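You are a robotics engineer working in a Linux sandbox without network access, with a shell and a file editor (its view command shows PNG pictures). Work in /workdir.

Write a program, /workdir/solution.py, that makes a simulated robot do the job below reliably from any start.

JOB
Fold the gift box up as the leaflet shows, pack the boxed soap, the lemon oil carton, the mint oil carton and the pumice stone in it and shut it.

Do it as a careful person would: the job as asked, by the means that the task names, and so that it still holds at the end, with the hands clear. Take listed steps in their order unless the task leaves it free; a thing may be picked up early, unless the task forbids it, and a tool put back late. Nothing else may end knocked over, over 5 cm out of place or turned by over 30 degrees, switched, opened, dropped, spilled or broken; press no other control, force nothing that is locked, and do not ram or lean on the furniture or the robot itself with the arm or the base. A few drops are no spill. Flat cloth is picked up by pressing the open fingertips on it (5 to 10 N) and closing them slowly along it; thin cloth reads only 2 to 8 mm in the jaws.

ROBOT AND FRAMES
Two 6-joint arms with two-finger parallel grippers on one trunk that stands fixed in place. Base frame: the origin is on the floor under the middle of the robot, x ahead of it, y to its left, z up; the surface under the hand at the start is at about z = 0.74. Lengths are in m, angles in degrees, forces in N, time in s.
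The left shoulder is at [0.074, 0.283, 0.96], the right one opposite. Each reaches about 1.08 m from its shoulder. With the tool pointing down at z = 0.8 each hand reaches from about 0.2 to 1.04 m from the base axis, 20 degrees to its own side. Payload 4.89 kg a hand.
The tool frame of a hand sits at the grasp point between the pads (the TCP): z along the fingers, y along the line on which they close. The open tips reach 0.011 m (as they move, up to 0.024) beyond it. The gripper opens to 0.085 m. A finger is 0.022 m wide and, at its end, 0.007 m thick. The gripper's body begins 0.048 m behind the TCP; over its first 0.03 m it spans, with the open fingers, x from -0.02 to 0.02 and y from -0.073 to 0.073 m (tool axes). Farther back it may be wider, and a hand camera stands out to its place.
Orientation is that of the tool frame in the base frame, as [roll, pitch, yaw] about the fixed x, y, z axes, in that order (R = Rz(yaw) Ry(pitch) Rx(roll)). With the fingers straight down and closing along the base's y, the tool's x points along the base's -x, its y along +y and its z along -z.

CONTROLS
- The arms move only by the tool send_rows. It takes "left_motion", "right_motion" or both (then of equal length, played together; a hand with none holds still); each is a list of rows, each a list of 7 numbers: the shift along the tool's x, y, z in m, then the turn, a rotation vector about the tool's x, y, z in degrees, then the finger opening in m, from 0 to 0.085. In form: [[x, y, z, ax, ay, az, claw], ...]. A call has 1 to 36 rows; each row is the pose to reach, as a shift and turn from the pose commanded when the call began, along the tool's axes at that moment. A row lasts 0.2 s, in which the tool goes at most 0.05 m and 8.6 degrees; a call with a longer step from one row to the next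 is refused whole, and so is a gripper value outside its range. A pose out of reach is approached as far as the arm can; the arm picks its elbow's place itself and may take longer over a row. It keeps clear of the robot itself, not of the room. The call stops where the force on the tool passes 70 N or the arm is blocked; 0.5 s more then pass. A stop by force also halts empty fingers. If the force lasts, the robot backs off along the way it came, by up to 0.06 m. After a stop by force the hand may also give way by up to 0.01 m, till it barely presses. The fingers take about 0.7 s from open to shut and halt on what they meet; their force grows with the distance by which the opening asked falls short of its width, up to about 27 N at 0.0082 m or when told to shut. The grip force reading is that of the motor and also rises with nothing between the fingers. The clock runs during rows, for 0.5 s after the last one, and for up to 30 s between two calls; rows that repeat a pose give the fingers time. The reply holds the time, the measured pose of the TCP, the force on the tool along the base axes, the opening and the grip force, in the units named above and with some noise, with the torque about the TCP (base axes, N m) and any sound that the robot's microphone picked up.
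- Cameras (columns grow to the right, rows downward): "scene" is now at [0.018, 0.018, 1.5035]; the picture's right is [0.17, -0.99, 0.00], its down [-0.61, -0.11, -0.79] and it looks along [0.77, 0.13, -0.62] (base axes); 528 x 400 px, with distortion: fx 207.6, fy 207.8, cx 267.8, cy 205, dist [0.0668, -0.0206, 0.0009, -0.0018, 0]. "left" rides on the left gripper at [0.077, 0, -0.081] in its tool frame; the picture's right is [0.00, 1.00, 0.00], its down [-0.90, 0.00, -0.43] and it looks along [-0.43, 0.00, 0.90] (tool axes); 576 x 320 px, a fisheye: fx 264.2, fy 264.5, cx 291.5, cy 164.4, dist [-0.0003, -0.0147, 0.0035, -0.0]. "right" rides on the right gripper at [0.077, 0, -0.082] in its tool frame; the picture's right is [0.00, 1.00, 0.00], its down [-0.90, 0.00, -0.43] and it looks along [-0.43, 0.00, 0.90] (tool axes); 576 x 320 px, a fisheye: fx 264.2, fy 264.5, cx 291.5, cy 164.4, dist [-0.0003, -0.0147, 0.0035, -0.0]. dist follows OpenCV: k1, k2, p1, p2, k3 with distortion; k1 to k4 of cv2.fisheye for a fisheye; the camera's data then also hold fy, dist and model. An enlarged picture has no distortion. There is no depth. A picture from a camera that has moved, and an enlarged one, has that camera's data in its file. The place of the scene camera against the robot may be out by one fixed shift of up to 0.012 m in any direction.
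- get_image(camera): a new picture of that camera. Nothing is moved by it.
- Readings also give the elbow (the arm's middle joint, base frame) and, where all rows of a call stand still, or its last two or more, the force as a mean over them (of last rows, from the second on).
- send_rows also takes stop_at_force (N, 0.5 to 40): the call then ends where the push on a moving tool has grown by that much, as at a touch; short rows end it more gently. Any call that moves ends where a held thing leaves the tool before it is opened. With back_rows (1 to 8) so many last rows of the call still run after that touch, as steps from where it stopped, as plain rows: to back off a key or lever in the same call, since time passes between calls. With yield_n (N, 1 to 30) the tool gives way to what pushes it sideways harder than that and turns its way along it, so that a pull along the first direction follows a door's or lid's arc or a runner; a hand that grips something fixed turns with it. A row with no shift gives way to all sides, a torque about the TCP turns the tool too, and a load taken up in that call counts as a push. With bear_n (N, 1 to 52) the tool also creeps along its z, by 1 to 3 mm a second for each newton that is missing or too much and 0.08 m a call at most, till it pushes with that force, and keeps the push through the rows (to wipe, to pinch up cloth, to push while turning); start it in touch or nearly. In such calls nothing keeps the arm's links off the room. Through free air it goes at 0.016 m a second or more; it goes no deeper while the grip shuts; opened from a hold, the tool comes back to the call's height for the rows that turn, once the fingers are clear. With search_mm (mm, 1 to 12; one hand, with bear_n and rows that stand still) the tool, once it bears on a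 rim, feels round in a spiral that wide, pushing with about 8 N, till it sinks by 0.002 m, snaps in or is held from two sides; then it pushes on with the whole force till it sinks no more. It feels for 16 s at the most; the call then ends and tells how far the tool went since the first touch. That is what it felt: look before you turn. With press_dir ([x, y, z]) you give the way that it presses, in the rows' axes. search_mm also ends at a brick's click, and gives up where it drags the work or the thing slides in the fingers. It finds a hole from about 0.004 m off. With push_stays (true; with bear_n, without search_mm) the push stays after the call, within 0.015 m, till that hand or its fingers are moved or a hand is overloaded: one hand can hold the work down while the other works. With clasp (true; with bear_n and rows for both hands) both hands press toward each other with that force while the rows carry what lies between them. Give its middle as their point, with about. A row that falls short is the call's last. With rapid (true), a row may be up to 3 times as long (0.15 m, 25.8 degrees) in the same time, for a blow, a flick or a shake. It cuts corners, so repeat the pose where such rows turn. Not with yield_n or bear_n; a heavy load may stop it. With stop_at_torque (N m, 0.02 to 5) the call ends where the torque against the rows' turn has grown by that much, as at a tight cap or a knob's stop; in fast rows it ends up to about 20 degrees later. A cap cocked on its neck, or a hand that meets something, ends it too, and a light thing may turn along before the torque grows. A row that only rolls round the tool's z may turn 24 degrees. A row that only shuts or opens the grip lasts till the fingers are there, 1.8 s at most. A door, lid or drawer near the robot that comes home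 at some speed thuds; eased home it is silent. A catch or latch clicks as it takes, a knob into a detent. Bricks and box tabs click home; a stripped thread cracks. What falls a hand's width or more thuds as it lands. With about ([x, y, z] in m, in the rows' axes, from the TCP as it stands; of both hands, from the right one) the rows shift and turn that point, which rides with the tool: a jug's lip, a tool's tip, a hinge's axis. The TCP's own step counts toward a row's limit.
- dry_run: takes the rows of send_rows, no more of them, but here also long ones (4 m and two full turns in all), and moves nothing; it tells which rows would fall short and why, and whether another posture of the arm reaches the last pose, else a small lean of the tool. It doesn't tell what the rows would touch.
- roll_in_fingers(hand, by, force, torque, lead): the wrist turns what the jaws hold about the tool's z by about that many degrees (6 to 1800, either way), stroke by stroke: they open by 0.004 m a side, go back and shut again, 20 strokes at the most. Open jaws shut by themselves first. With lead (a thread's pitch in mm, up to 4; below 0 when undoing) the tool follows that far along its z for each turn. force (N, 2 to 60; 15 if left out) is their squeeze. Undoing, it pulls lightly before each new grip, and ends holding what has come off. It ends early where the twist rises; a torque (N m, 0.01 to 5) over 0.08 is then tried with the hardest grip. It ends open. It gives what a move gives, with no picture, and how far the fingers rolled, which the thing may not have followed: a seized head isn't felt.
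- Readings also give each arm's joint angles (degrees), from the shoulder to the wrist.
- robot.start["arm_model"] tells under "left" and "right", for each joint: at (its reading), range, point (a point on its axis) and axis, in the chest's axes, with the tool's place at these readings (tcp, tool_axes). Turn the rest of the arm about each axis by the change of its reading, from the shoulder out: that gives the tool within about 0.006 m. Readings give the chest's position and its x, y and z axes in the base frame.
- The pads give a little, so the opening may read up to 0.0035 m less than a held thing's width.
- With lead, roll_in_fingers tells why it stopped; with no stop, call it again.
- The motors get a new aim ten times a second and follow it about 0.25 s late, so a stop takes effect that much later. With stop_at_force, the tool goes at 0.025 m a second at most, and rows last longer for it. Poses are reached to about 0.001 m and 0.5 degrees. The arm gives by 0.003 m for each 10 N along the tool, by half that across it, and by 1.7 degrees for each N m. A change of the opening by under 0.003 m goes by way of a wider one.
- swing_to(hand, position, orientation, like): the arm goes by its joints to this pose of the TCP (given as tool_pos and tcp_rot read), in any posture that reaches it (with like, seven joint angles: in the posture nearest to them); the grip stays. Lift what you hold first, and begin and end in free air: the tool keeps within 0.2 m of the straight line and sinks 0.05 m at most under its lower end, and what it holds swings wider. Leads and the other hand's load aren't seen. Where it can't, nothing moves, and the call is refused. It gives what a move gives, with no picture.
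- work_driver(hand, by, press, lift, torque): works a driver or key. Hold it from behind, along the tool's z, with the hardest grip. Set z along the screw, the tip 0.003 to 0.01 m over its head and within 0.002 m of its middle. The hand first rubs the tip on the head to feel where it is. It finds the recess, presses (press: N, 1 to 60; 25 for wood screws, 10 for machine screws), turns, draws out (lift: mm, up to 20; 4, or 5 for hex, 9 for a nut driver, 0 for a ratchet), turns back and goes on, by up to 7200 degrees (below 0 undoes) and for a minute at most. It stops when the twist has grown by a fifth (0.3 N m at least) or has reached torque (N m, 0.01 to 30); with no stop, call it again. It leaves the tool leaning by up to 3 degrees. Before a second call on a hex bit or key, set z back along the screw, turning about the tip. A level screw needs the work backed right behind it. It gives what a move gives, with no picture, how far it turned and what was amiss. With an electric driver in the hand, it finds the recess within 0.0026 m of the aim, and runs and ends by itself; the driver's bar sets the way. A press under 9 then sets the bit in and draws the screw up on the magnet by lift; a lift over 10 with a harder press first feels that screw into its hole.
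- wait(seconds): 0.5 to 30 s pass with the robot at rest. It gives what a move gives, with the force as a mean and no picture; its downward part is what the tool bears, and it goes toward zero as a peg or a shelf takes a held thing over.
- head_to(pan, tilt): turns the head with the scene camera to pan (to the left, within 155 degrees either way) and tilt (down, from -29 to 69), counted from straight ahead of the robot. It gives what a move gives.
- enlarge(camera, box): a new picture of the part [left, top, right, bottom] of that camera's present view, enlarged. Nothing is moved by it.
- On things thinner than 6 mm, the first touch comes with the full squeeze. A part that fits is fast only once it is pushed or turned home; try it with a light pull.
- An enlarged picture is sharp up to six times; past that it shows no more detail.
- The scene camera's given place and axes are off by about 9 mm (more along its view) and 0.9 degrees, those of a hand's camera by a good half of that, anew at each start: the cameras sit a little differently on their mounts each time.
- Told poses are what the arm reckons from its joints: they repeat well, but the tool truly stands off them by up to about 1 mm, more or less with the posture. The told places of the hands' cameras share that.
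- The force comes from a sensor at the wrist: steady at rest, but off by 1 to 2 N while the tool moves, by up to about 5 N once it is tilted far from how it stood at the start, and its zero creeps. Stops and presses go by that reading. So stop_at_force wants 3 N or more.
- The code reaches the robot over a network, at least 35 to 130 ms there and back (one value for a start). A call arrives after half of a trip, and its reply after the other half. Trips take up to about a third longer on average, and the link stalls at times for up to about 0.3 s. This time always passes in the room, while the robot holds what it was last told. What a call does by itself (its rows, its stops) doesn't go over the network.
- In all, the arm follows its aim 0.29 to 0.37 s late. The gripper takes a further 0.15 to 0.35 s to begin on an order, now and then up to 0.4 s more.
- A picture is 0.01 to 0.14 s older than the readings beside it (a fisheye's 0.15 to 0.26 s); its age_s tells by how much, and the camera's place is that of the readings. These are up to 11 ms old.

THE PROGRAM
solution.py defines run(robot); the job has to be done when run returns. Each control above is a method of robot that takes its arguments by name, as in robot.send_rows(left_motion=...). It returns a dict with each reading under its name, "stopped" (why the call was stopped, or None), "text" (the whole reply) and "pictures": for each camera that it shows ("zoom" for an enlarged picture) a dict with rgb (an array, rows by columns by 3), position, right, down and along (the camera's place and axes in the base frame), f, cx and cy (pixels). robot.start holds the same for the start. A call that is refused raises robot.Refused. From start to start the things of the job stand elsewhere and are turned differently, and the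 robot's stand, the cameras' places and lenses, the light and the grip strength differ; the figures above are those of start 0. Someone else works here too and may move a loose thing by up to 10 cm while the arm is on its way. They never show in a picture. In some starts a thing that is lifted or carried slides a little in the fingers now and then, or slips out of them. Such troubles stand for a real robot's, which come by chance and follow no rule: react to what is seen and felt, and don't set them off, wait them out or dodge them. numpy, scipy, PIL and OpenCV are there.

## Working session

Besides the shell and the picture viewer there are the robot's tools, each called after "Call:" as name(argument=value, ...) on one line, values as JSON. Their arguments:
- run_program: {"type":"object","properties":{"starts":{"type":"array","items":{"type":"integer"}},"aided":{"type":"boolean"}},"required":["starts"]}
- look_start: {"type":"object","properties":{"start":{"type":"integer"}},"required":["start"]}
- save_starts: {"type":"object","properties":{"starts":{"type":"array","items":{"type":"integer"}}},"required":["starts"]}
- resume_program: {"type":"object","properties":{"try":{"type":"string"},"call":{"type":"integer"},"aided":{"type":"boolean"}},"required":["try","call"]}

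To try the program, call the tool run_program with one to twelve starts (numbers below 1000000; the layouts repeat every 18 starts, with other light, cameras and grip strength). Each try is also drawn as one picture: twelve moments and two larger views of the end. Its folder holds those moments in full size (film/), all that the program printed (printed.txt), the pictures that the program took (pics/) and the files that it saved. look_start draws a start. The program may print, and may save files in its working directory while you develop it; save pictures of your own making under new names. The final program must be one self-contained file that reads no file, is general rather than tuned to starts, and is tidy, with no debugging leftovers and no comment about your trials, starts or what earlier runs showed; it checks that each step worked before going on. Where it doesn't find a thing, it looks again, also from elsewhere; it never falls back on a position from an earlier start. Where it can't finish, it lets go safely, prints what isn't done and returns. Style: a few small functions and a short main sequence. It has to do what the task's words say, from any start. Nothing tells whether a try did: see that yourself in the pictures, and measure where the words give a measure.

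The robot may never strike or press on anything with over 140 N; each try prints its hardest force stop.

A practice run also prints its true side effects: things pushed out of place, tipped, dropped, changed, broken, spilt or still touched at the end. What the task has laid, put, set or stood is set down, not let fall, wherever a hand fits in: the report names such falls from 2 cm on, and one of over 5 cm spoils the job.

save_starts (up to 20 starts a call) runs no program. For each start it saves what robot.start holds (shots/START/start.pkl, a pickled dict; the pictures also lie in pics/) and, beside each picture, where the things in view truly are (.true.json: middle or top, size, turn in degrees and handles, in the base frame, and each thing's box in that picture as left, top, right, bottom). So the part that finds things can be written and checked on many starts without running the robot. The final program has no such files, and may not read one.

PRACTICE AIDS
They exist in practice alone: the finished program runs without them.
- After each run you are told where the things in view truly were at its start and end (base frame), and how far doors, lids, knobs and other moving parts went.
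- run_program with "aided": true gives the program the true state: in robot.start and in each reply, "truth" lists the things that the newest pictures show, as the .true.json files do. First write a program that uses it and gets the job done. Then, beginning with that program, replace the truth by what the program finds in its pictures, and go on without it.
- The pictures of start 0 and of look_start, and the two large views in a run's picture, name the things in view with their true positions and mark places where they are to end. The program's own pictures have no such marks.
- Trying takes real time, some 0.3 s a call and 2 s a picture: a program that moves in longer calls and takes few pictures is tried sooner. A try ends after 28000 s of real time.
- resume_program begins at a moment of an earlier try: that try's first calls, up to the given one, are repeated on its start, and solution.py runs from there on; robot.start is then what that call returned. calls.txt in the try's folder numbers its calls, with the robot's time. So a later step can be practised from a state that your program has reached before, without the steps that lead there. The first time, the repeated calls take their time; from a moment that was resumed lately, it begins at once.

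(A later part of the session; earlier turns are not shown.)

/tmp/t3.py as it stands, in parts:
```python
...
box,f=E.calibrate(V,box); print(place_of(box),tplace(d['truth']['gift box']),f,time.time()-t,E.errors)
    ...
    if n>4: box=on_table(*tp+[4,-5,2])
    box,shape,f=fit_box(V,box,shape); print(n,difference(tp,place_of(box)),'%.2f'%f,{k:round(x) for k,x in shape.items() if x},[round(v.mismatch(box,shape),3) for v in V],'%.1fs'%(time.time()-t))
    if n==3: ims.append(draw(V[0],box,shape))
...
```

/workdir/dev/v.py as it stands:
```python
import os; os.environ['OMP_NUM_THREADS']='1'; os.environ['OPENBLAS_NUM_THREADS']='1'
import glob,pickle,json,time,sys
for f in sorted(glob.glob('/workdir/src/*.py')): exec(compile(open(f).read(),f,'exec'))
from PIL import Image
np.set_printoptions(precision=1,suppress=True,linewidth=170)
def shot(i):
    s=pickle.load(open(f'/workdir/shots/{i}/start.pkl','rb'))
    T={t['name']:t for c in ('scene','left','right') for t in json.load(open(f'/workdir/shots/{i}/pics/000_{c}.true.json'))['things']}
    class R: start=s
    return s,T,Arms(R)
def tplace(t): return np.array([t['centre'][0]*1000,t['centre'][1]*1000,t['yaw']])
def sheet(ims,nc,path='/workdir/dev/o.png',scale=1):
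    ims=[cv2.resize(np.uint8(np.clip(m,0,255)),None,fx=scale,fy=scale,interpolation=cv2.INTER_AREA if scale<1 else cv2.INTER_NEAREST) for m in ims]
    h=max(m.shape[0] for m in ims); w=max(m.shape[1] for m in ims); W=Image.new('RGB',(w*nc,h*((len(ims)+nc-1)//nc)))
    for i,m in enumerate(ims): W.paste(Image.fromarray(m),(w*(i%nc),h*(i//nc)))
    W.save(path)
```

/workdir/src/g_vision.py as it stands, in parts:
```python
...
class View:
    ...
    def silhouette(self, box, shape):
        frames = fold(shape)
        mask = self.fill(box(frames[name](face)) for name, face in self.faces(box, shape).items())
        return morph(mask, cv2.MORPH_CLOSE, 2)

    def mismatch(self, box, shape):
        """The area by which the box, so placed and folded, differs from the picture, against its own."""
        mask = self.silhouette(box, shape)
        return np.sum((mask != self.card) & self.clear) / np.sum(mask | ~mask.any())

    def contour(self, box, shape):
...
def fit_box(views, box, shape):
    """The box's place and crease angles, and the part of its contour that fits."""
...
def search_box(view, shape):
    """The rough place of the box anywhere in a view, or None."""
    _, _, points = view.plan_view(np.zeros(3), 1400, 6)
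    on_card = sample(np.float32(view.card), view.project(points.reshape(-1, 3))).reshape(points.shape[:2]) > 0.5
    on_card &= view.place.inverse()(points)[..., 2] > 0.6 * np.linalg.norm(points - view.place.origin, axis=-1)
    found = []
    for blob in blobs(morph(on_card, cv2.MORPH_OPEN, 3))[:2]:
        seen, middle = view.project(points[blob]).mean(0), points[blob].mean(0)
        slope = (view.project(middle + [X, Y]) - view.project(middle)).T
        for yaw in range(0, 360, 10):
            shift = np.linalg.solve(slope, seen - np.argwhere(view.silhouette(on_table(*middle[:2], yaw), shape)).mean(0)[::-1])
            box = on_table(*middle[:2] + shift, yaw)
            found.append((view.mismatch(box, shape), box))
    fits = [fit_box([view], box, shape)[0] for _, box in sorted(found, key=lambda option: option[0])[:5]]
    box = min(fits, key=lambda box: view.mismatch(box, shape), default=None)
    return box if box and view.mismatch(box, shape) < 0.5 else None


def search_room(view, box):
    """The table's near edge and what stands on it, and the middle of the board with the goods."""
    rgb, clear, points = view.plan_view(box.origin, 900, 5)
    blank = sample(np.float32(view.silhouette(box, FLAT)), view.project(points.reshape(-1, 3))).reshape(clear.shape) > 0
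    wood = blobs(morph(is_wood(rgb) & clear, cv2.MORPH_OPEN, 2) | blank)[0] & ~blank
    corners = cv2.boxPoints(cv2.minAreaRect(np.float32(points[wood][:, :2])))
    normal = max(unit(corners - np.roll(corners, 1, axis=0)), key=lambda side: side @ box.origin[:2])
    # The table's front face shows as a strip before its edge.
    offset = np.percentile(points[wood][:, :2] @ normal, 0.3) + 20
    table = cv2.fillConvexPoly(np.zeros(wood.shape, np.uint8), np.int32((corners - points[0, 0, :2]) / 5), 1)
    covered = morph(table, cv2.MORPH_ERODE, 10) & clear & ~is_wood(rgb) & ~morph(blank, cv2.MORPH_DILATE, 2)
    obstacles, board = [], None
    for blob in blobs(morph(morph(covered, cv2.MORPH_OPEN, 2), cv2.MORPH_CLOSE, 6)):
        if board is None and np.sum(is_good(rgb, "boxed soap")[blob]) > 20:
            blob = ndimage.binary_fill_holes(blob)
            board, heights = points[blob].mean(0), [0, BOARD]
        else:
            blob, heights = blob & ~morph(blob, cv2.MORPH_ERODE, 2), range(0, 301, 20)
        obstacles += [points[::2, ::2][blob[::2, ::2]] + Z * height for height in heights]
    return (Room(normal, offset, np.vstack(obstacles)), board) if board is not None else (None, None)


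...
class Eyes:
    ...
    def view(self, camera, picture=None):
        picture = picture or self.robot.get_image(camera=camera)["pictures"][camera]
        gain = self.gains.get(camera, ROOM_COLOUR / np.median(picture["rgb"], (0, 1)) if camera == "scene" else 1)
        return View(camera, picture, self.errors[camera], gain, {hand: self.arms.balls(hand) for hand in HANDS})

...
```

View /workdir/dev/o.png

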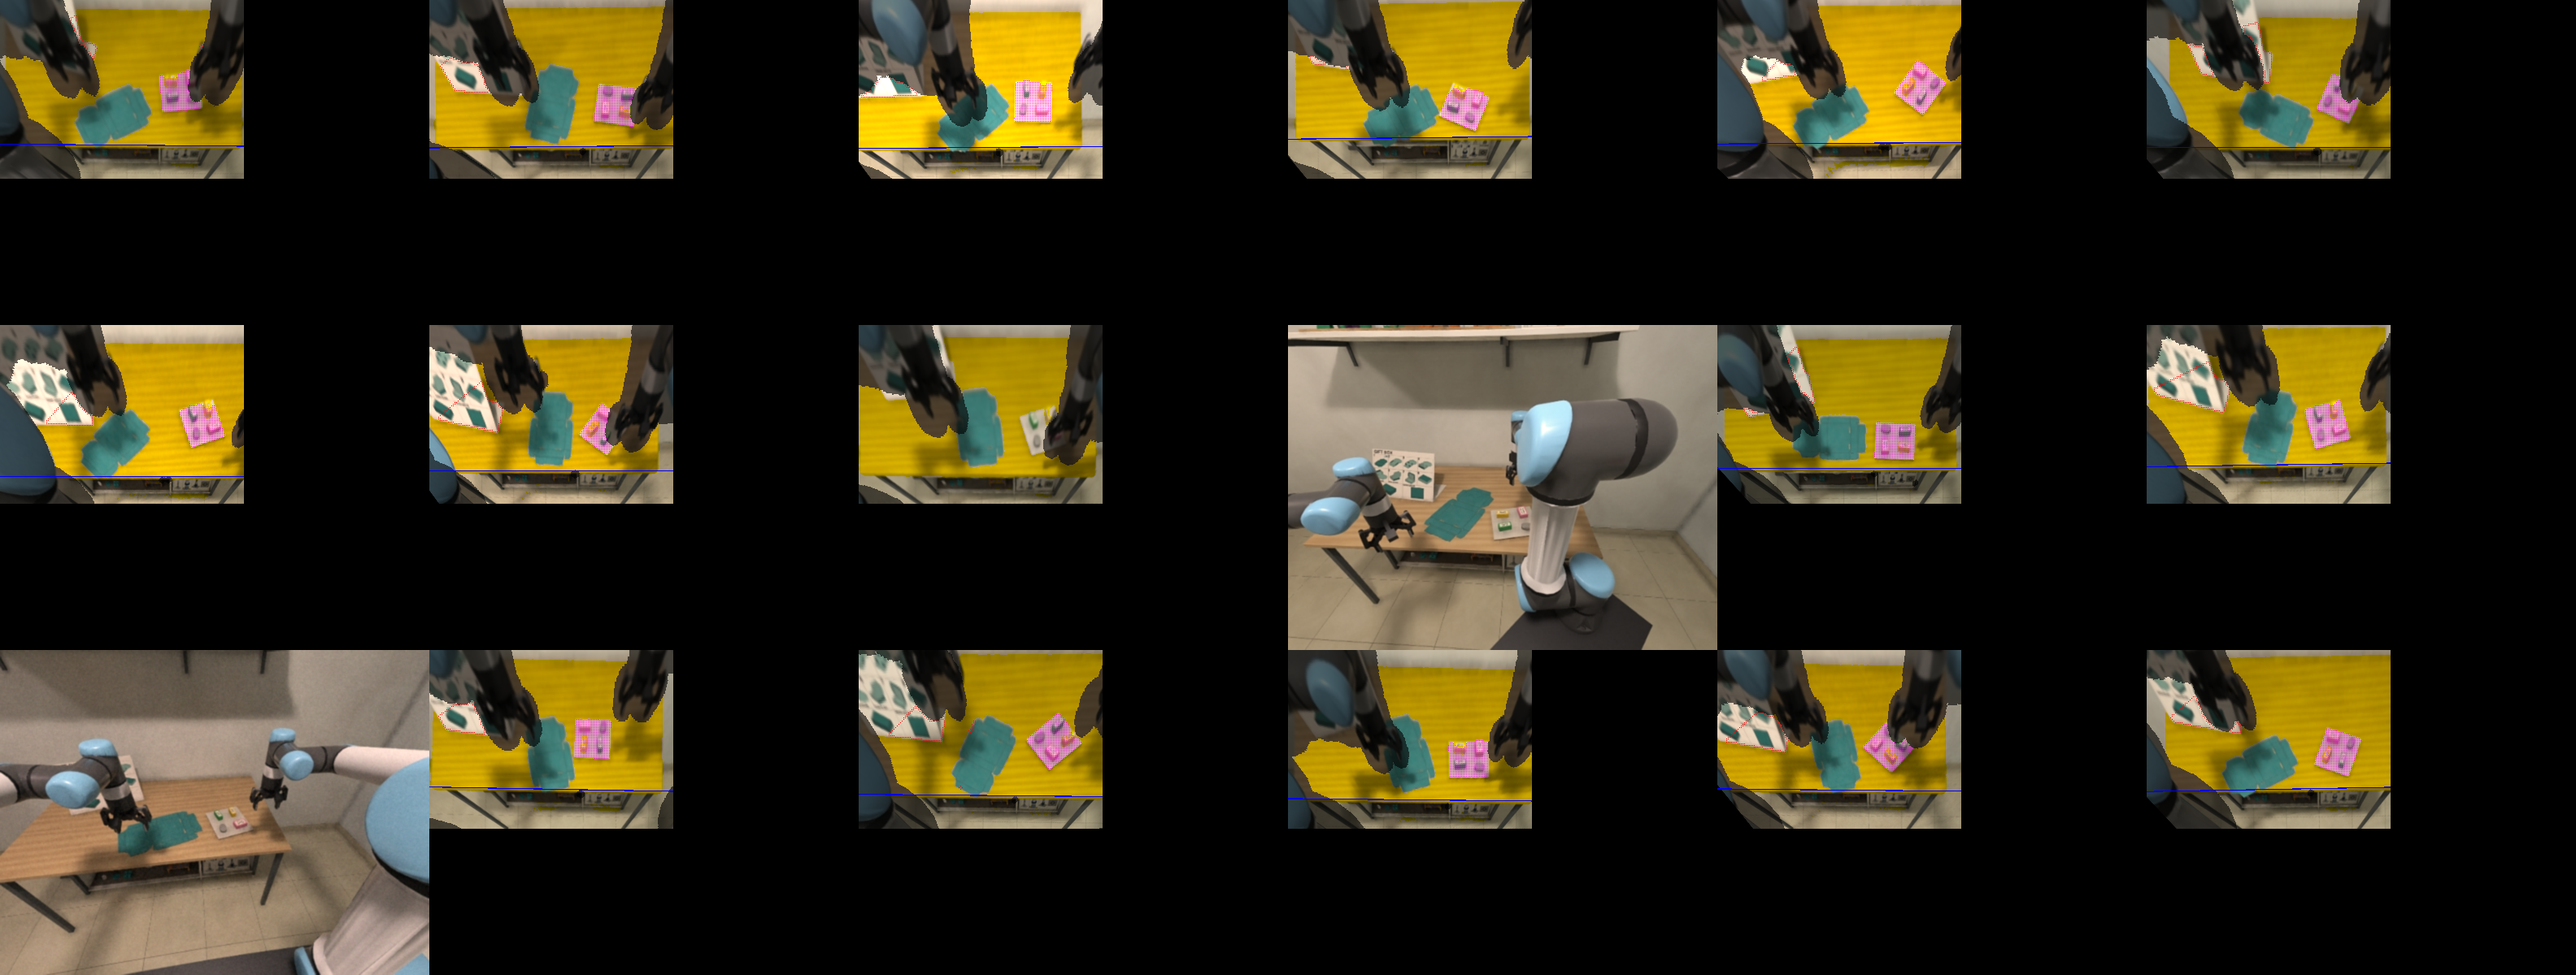

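```bash
cd /workdir; python3 - <<'E'
p='src/g_vision.py'; s=open(p).read()
old=s[s.index("    fits = [fit_box([view], box, shape)[0]"):s.index("def search_room")]
s=s.replace(old,'''    fits = [fit_box([view], box, shape) for _, box in sorted(found, key=lambda option: option[0])[:5]]
    return min((box for box, _, fitting in fits if fitting > 0.75), key=lambda box: view.mismatch(box, shape), default=None)


''')
s=s.replace('''        """The area by which the box, so placed and folded, differs from the picture, against its own."""
        mask = self.silhouette(box, shape)
        return np.sum((mask != self.card) & self.clear) / np.sum(mask | ~mask.any())
''','''        """The area, in square mm at the box, by which the box so placed and folded differs from the picture."""
        pixel = np.linalg.norm(box.origin - self.place.origin) / self.lens["f"]
        return np.sum((self.silhouette(box, shape) != self.card) & self.clear) * pixel ** 2
''')
open(p,'w').write(s)
E
sed -i 's/round(v.mismatch(box,shape),3)/round(v.mismatch(box,shape))/' /tmp/t3.py; python3 /tmp/t3.py 2>&1 | tail -30; python3 /tmp/t2.py | cut -c1-100
```

```text
[731.2 198.6 -79.4]
[740.6 203.7 -79.8] [739. 205. -79.] 0.9881422924901185 0.47603583335876465 {'scene': array([-4.4, -5.7, -8.5,  0.3,  0. , -0.5]), 'left': array([ 3.7, -1. , -2.9, -0.1, -0.3,  0.5]), 'right': array([-0.9, -1.3, -9.2, -0.4, -0.2, -0.2])}
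184 0.02 0.86
159 0.00 0.56
164 0.05 0.54
3 [ 1.6 -1.2 -0.8] 0.99 {} [3074, 12203] 0.2s
133 -0.00 0.86
4 [ 1.8 -1.  -0.8] 0.98 {'left side': 82, 'left front ear': -3, 'left back ear': -2} [3399, 12865, 9393] 0.3s
5 [ 2.2 -1.3 -0.4] 0.91 {'left side': 82, 'left front ear': 0, 'left back ear': -4} [3011, 11293, 10832] 0.3s
6 [ 3.2 -1.7 -0.4] 0.86 {'left side': 81, 'left front ear': 1, 'left back ear': -4} [6253, 10871, 11504] 0.2s
7 [ 2.3 -0.5 -1.1] 0.96 {'left side': 82, 'left front ear': 0, 'left back ear': -3} [6247, 13800, 10844] 0.3s
8 [ 2.9 -0.4 -0.9] 0.97 {'left side': 82, 'left front ear': 0, 'left back ear': -3} [6225, 20969, 10528] 0.2s
20 [ 2.2 -1.5 -0.2] 1.00 {'left side': 81, 'left front ear': -3, 'left back ear': -3} [6078, 22022, 9328] 0.2s
33 [ 2.4 -1.5 -0.8] 1.00 {'left side': 81, 'left front ear': -4, 'left back ear': -4} [5866, 20858, 9768] 0.2s
0 [22.2  6.2 -0.1] 1.00 t 0.5 0.1 0.1 0 600 [914.2 -93.5   0. ]  1986
1 [19.4  1.2  0.5] 0.97 t 0.6 0.1 0.1 1 597 [ 851.3 -137.5    0. ] [ 814. -141.   -8.] 2370
2 [19.3 19.   0.2] 0.99 t 0.6 0.1 0.0 0 598 [ 877.  -177.3    0. ]  2426
3 [ 7.4 -1.4  0.2] 1.00 t 0.4 0.1 0.0 1 685 [868.8 -98.4   0. ] [854. -91. 157.] 1532
4 [ 8.2 10.2  0.3] 0.99 t 0.6 0.1 0.1 0 591 [ 929.7 -169.9    0. ]  2102
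5 [ 3.8 -6.1  0.7] 0.99 t 0.7 0.1 0.0 0 582 [ 862.2 -101.     0. ]  3430
6 [10.3  3.2  0.6] 1.00 t 0.7 0.1 0.1 0 593 [ 911.9 -170.9    0. ]  2816
7 [ -1.3 -30.2   0.1] 1.00 t 0.5 0.1 0.1 0 584 [ 828.  -142.8    0. ] [ 829. -154. -126.] 3706
8 [34.9  5.2 -0.4] 1.00 t 0.4 0.1 0.1 no room
9 [ 18.6 -16.1   1.7] 0.98 t 0.6 0.1 0.1 no room
10 [-12.8  -1.1   0.2] 1.00 t 0.6 0.1 0.1 0 621 [ 789.  -108.3    0. ] [ 791. -107.   -3.] 2728
11 [ 7.  10.8  0.4] 0.99 t 0.8 0.1 0.1 1 590 [ 835.2 -128.2    0. ]  3588
12 none
13 [-7.8 -4.2 -0.4] 1.00 t 0.6 0.1 0.1 -1 569 [882.2 -56.    0. ] [890. -51. -92.] 2376
14 [ 31.8 -35.   -1.3] 0.77 t 0.6 0.2 0.1 0 588 [ 922.3 -240.1    0. ]  3698
15 [ 0.3  5.5 -0.3] 1.00 t 0.7 0.2 0.1 -1 577 [ 826.  -101.2    0. ] [ 824. -100. -179.] 1030
16 [-22.3   1.4   0.9] 0.98 t 1.0 0.1 0.1 -1 560 [ 811.1 -117.8    0. ]  2732
17 [-1.5  7.4  0.8] 1.00 t 1.0 0.2 0.1 1 585 [ 809.1 -103.8    0. ]  2866
```

```bash
cd /workdir; python3 /tmp/t3.py >/dev/null
```

```text
(no output)
```

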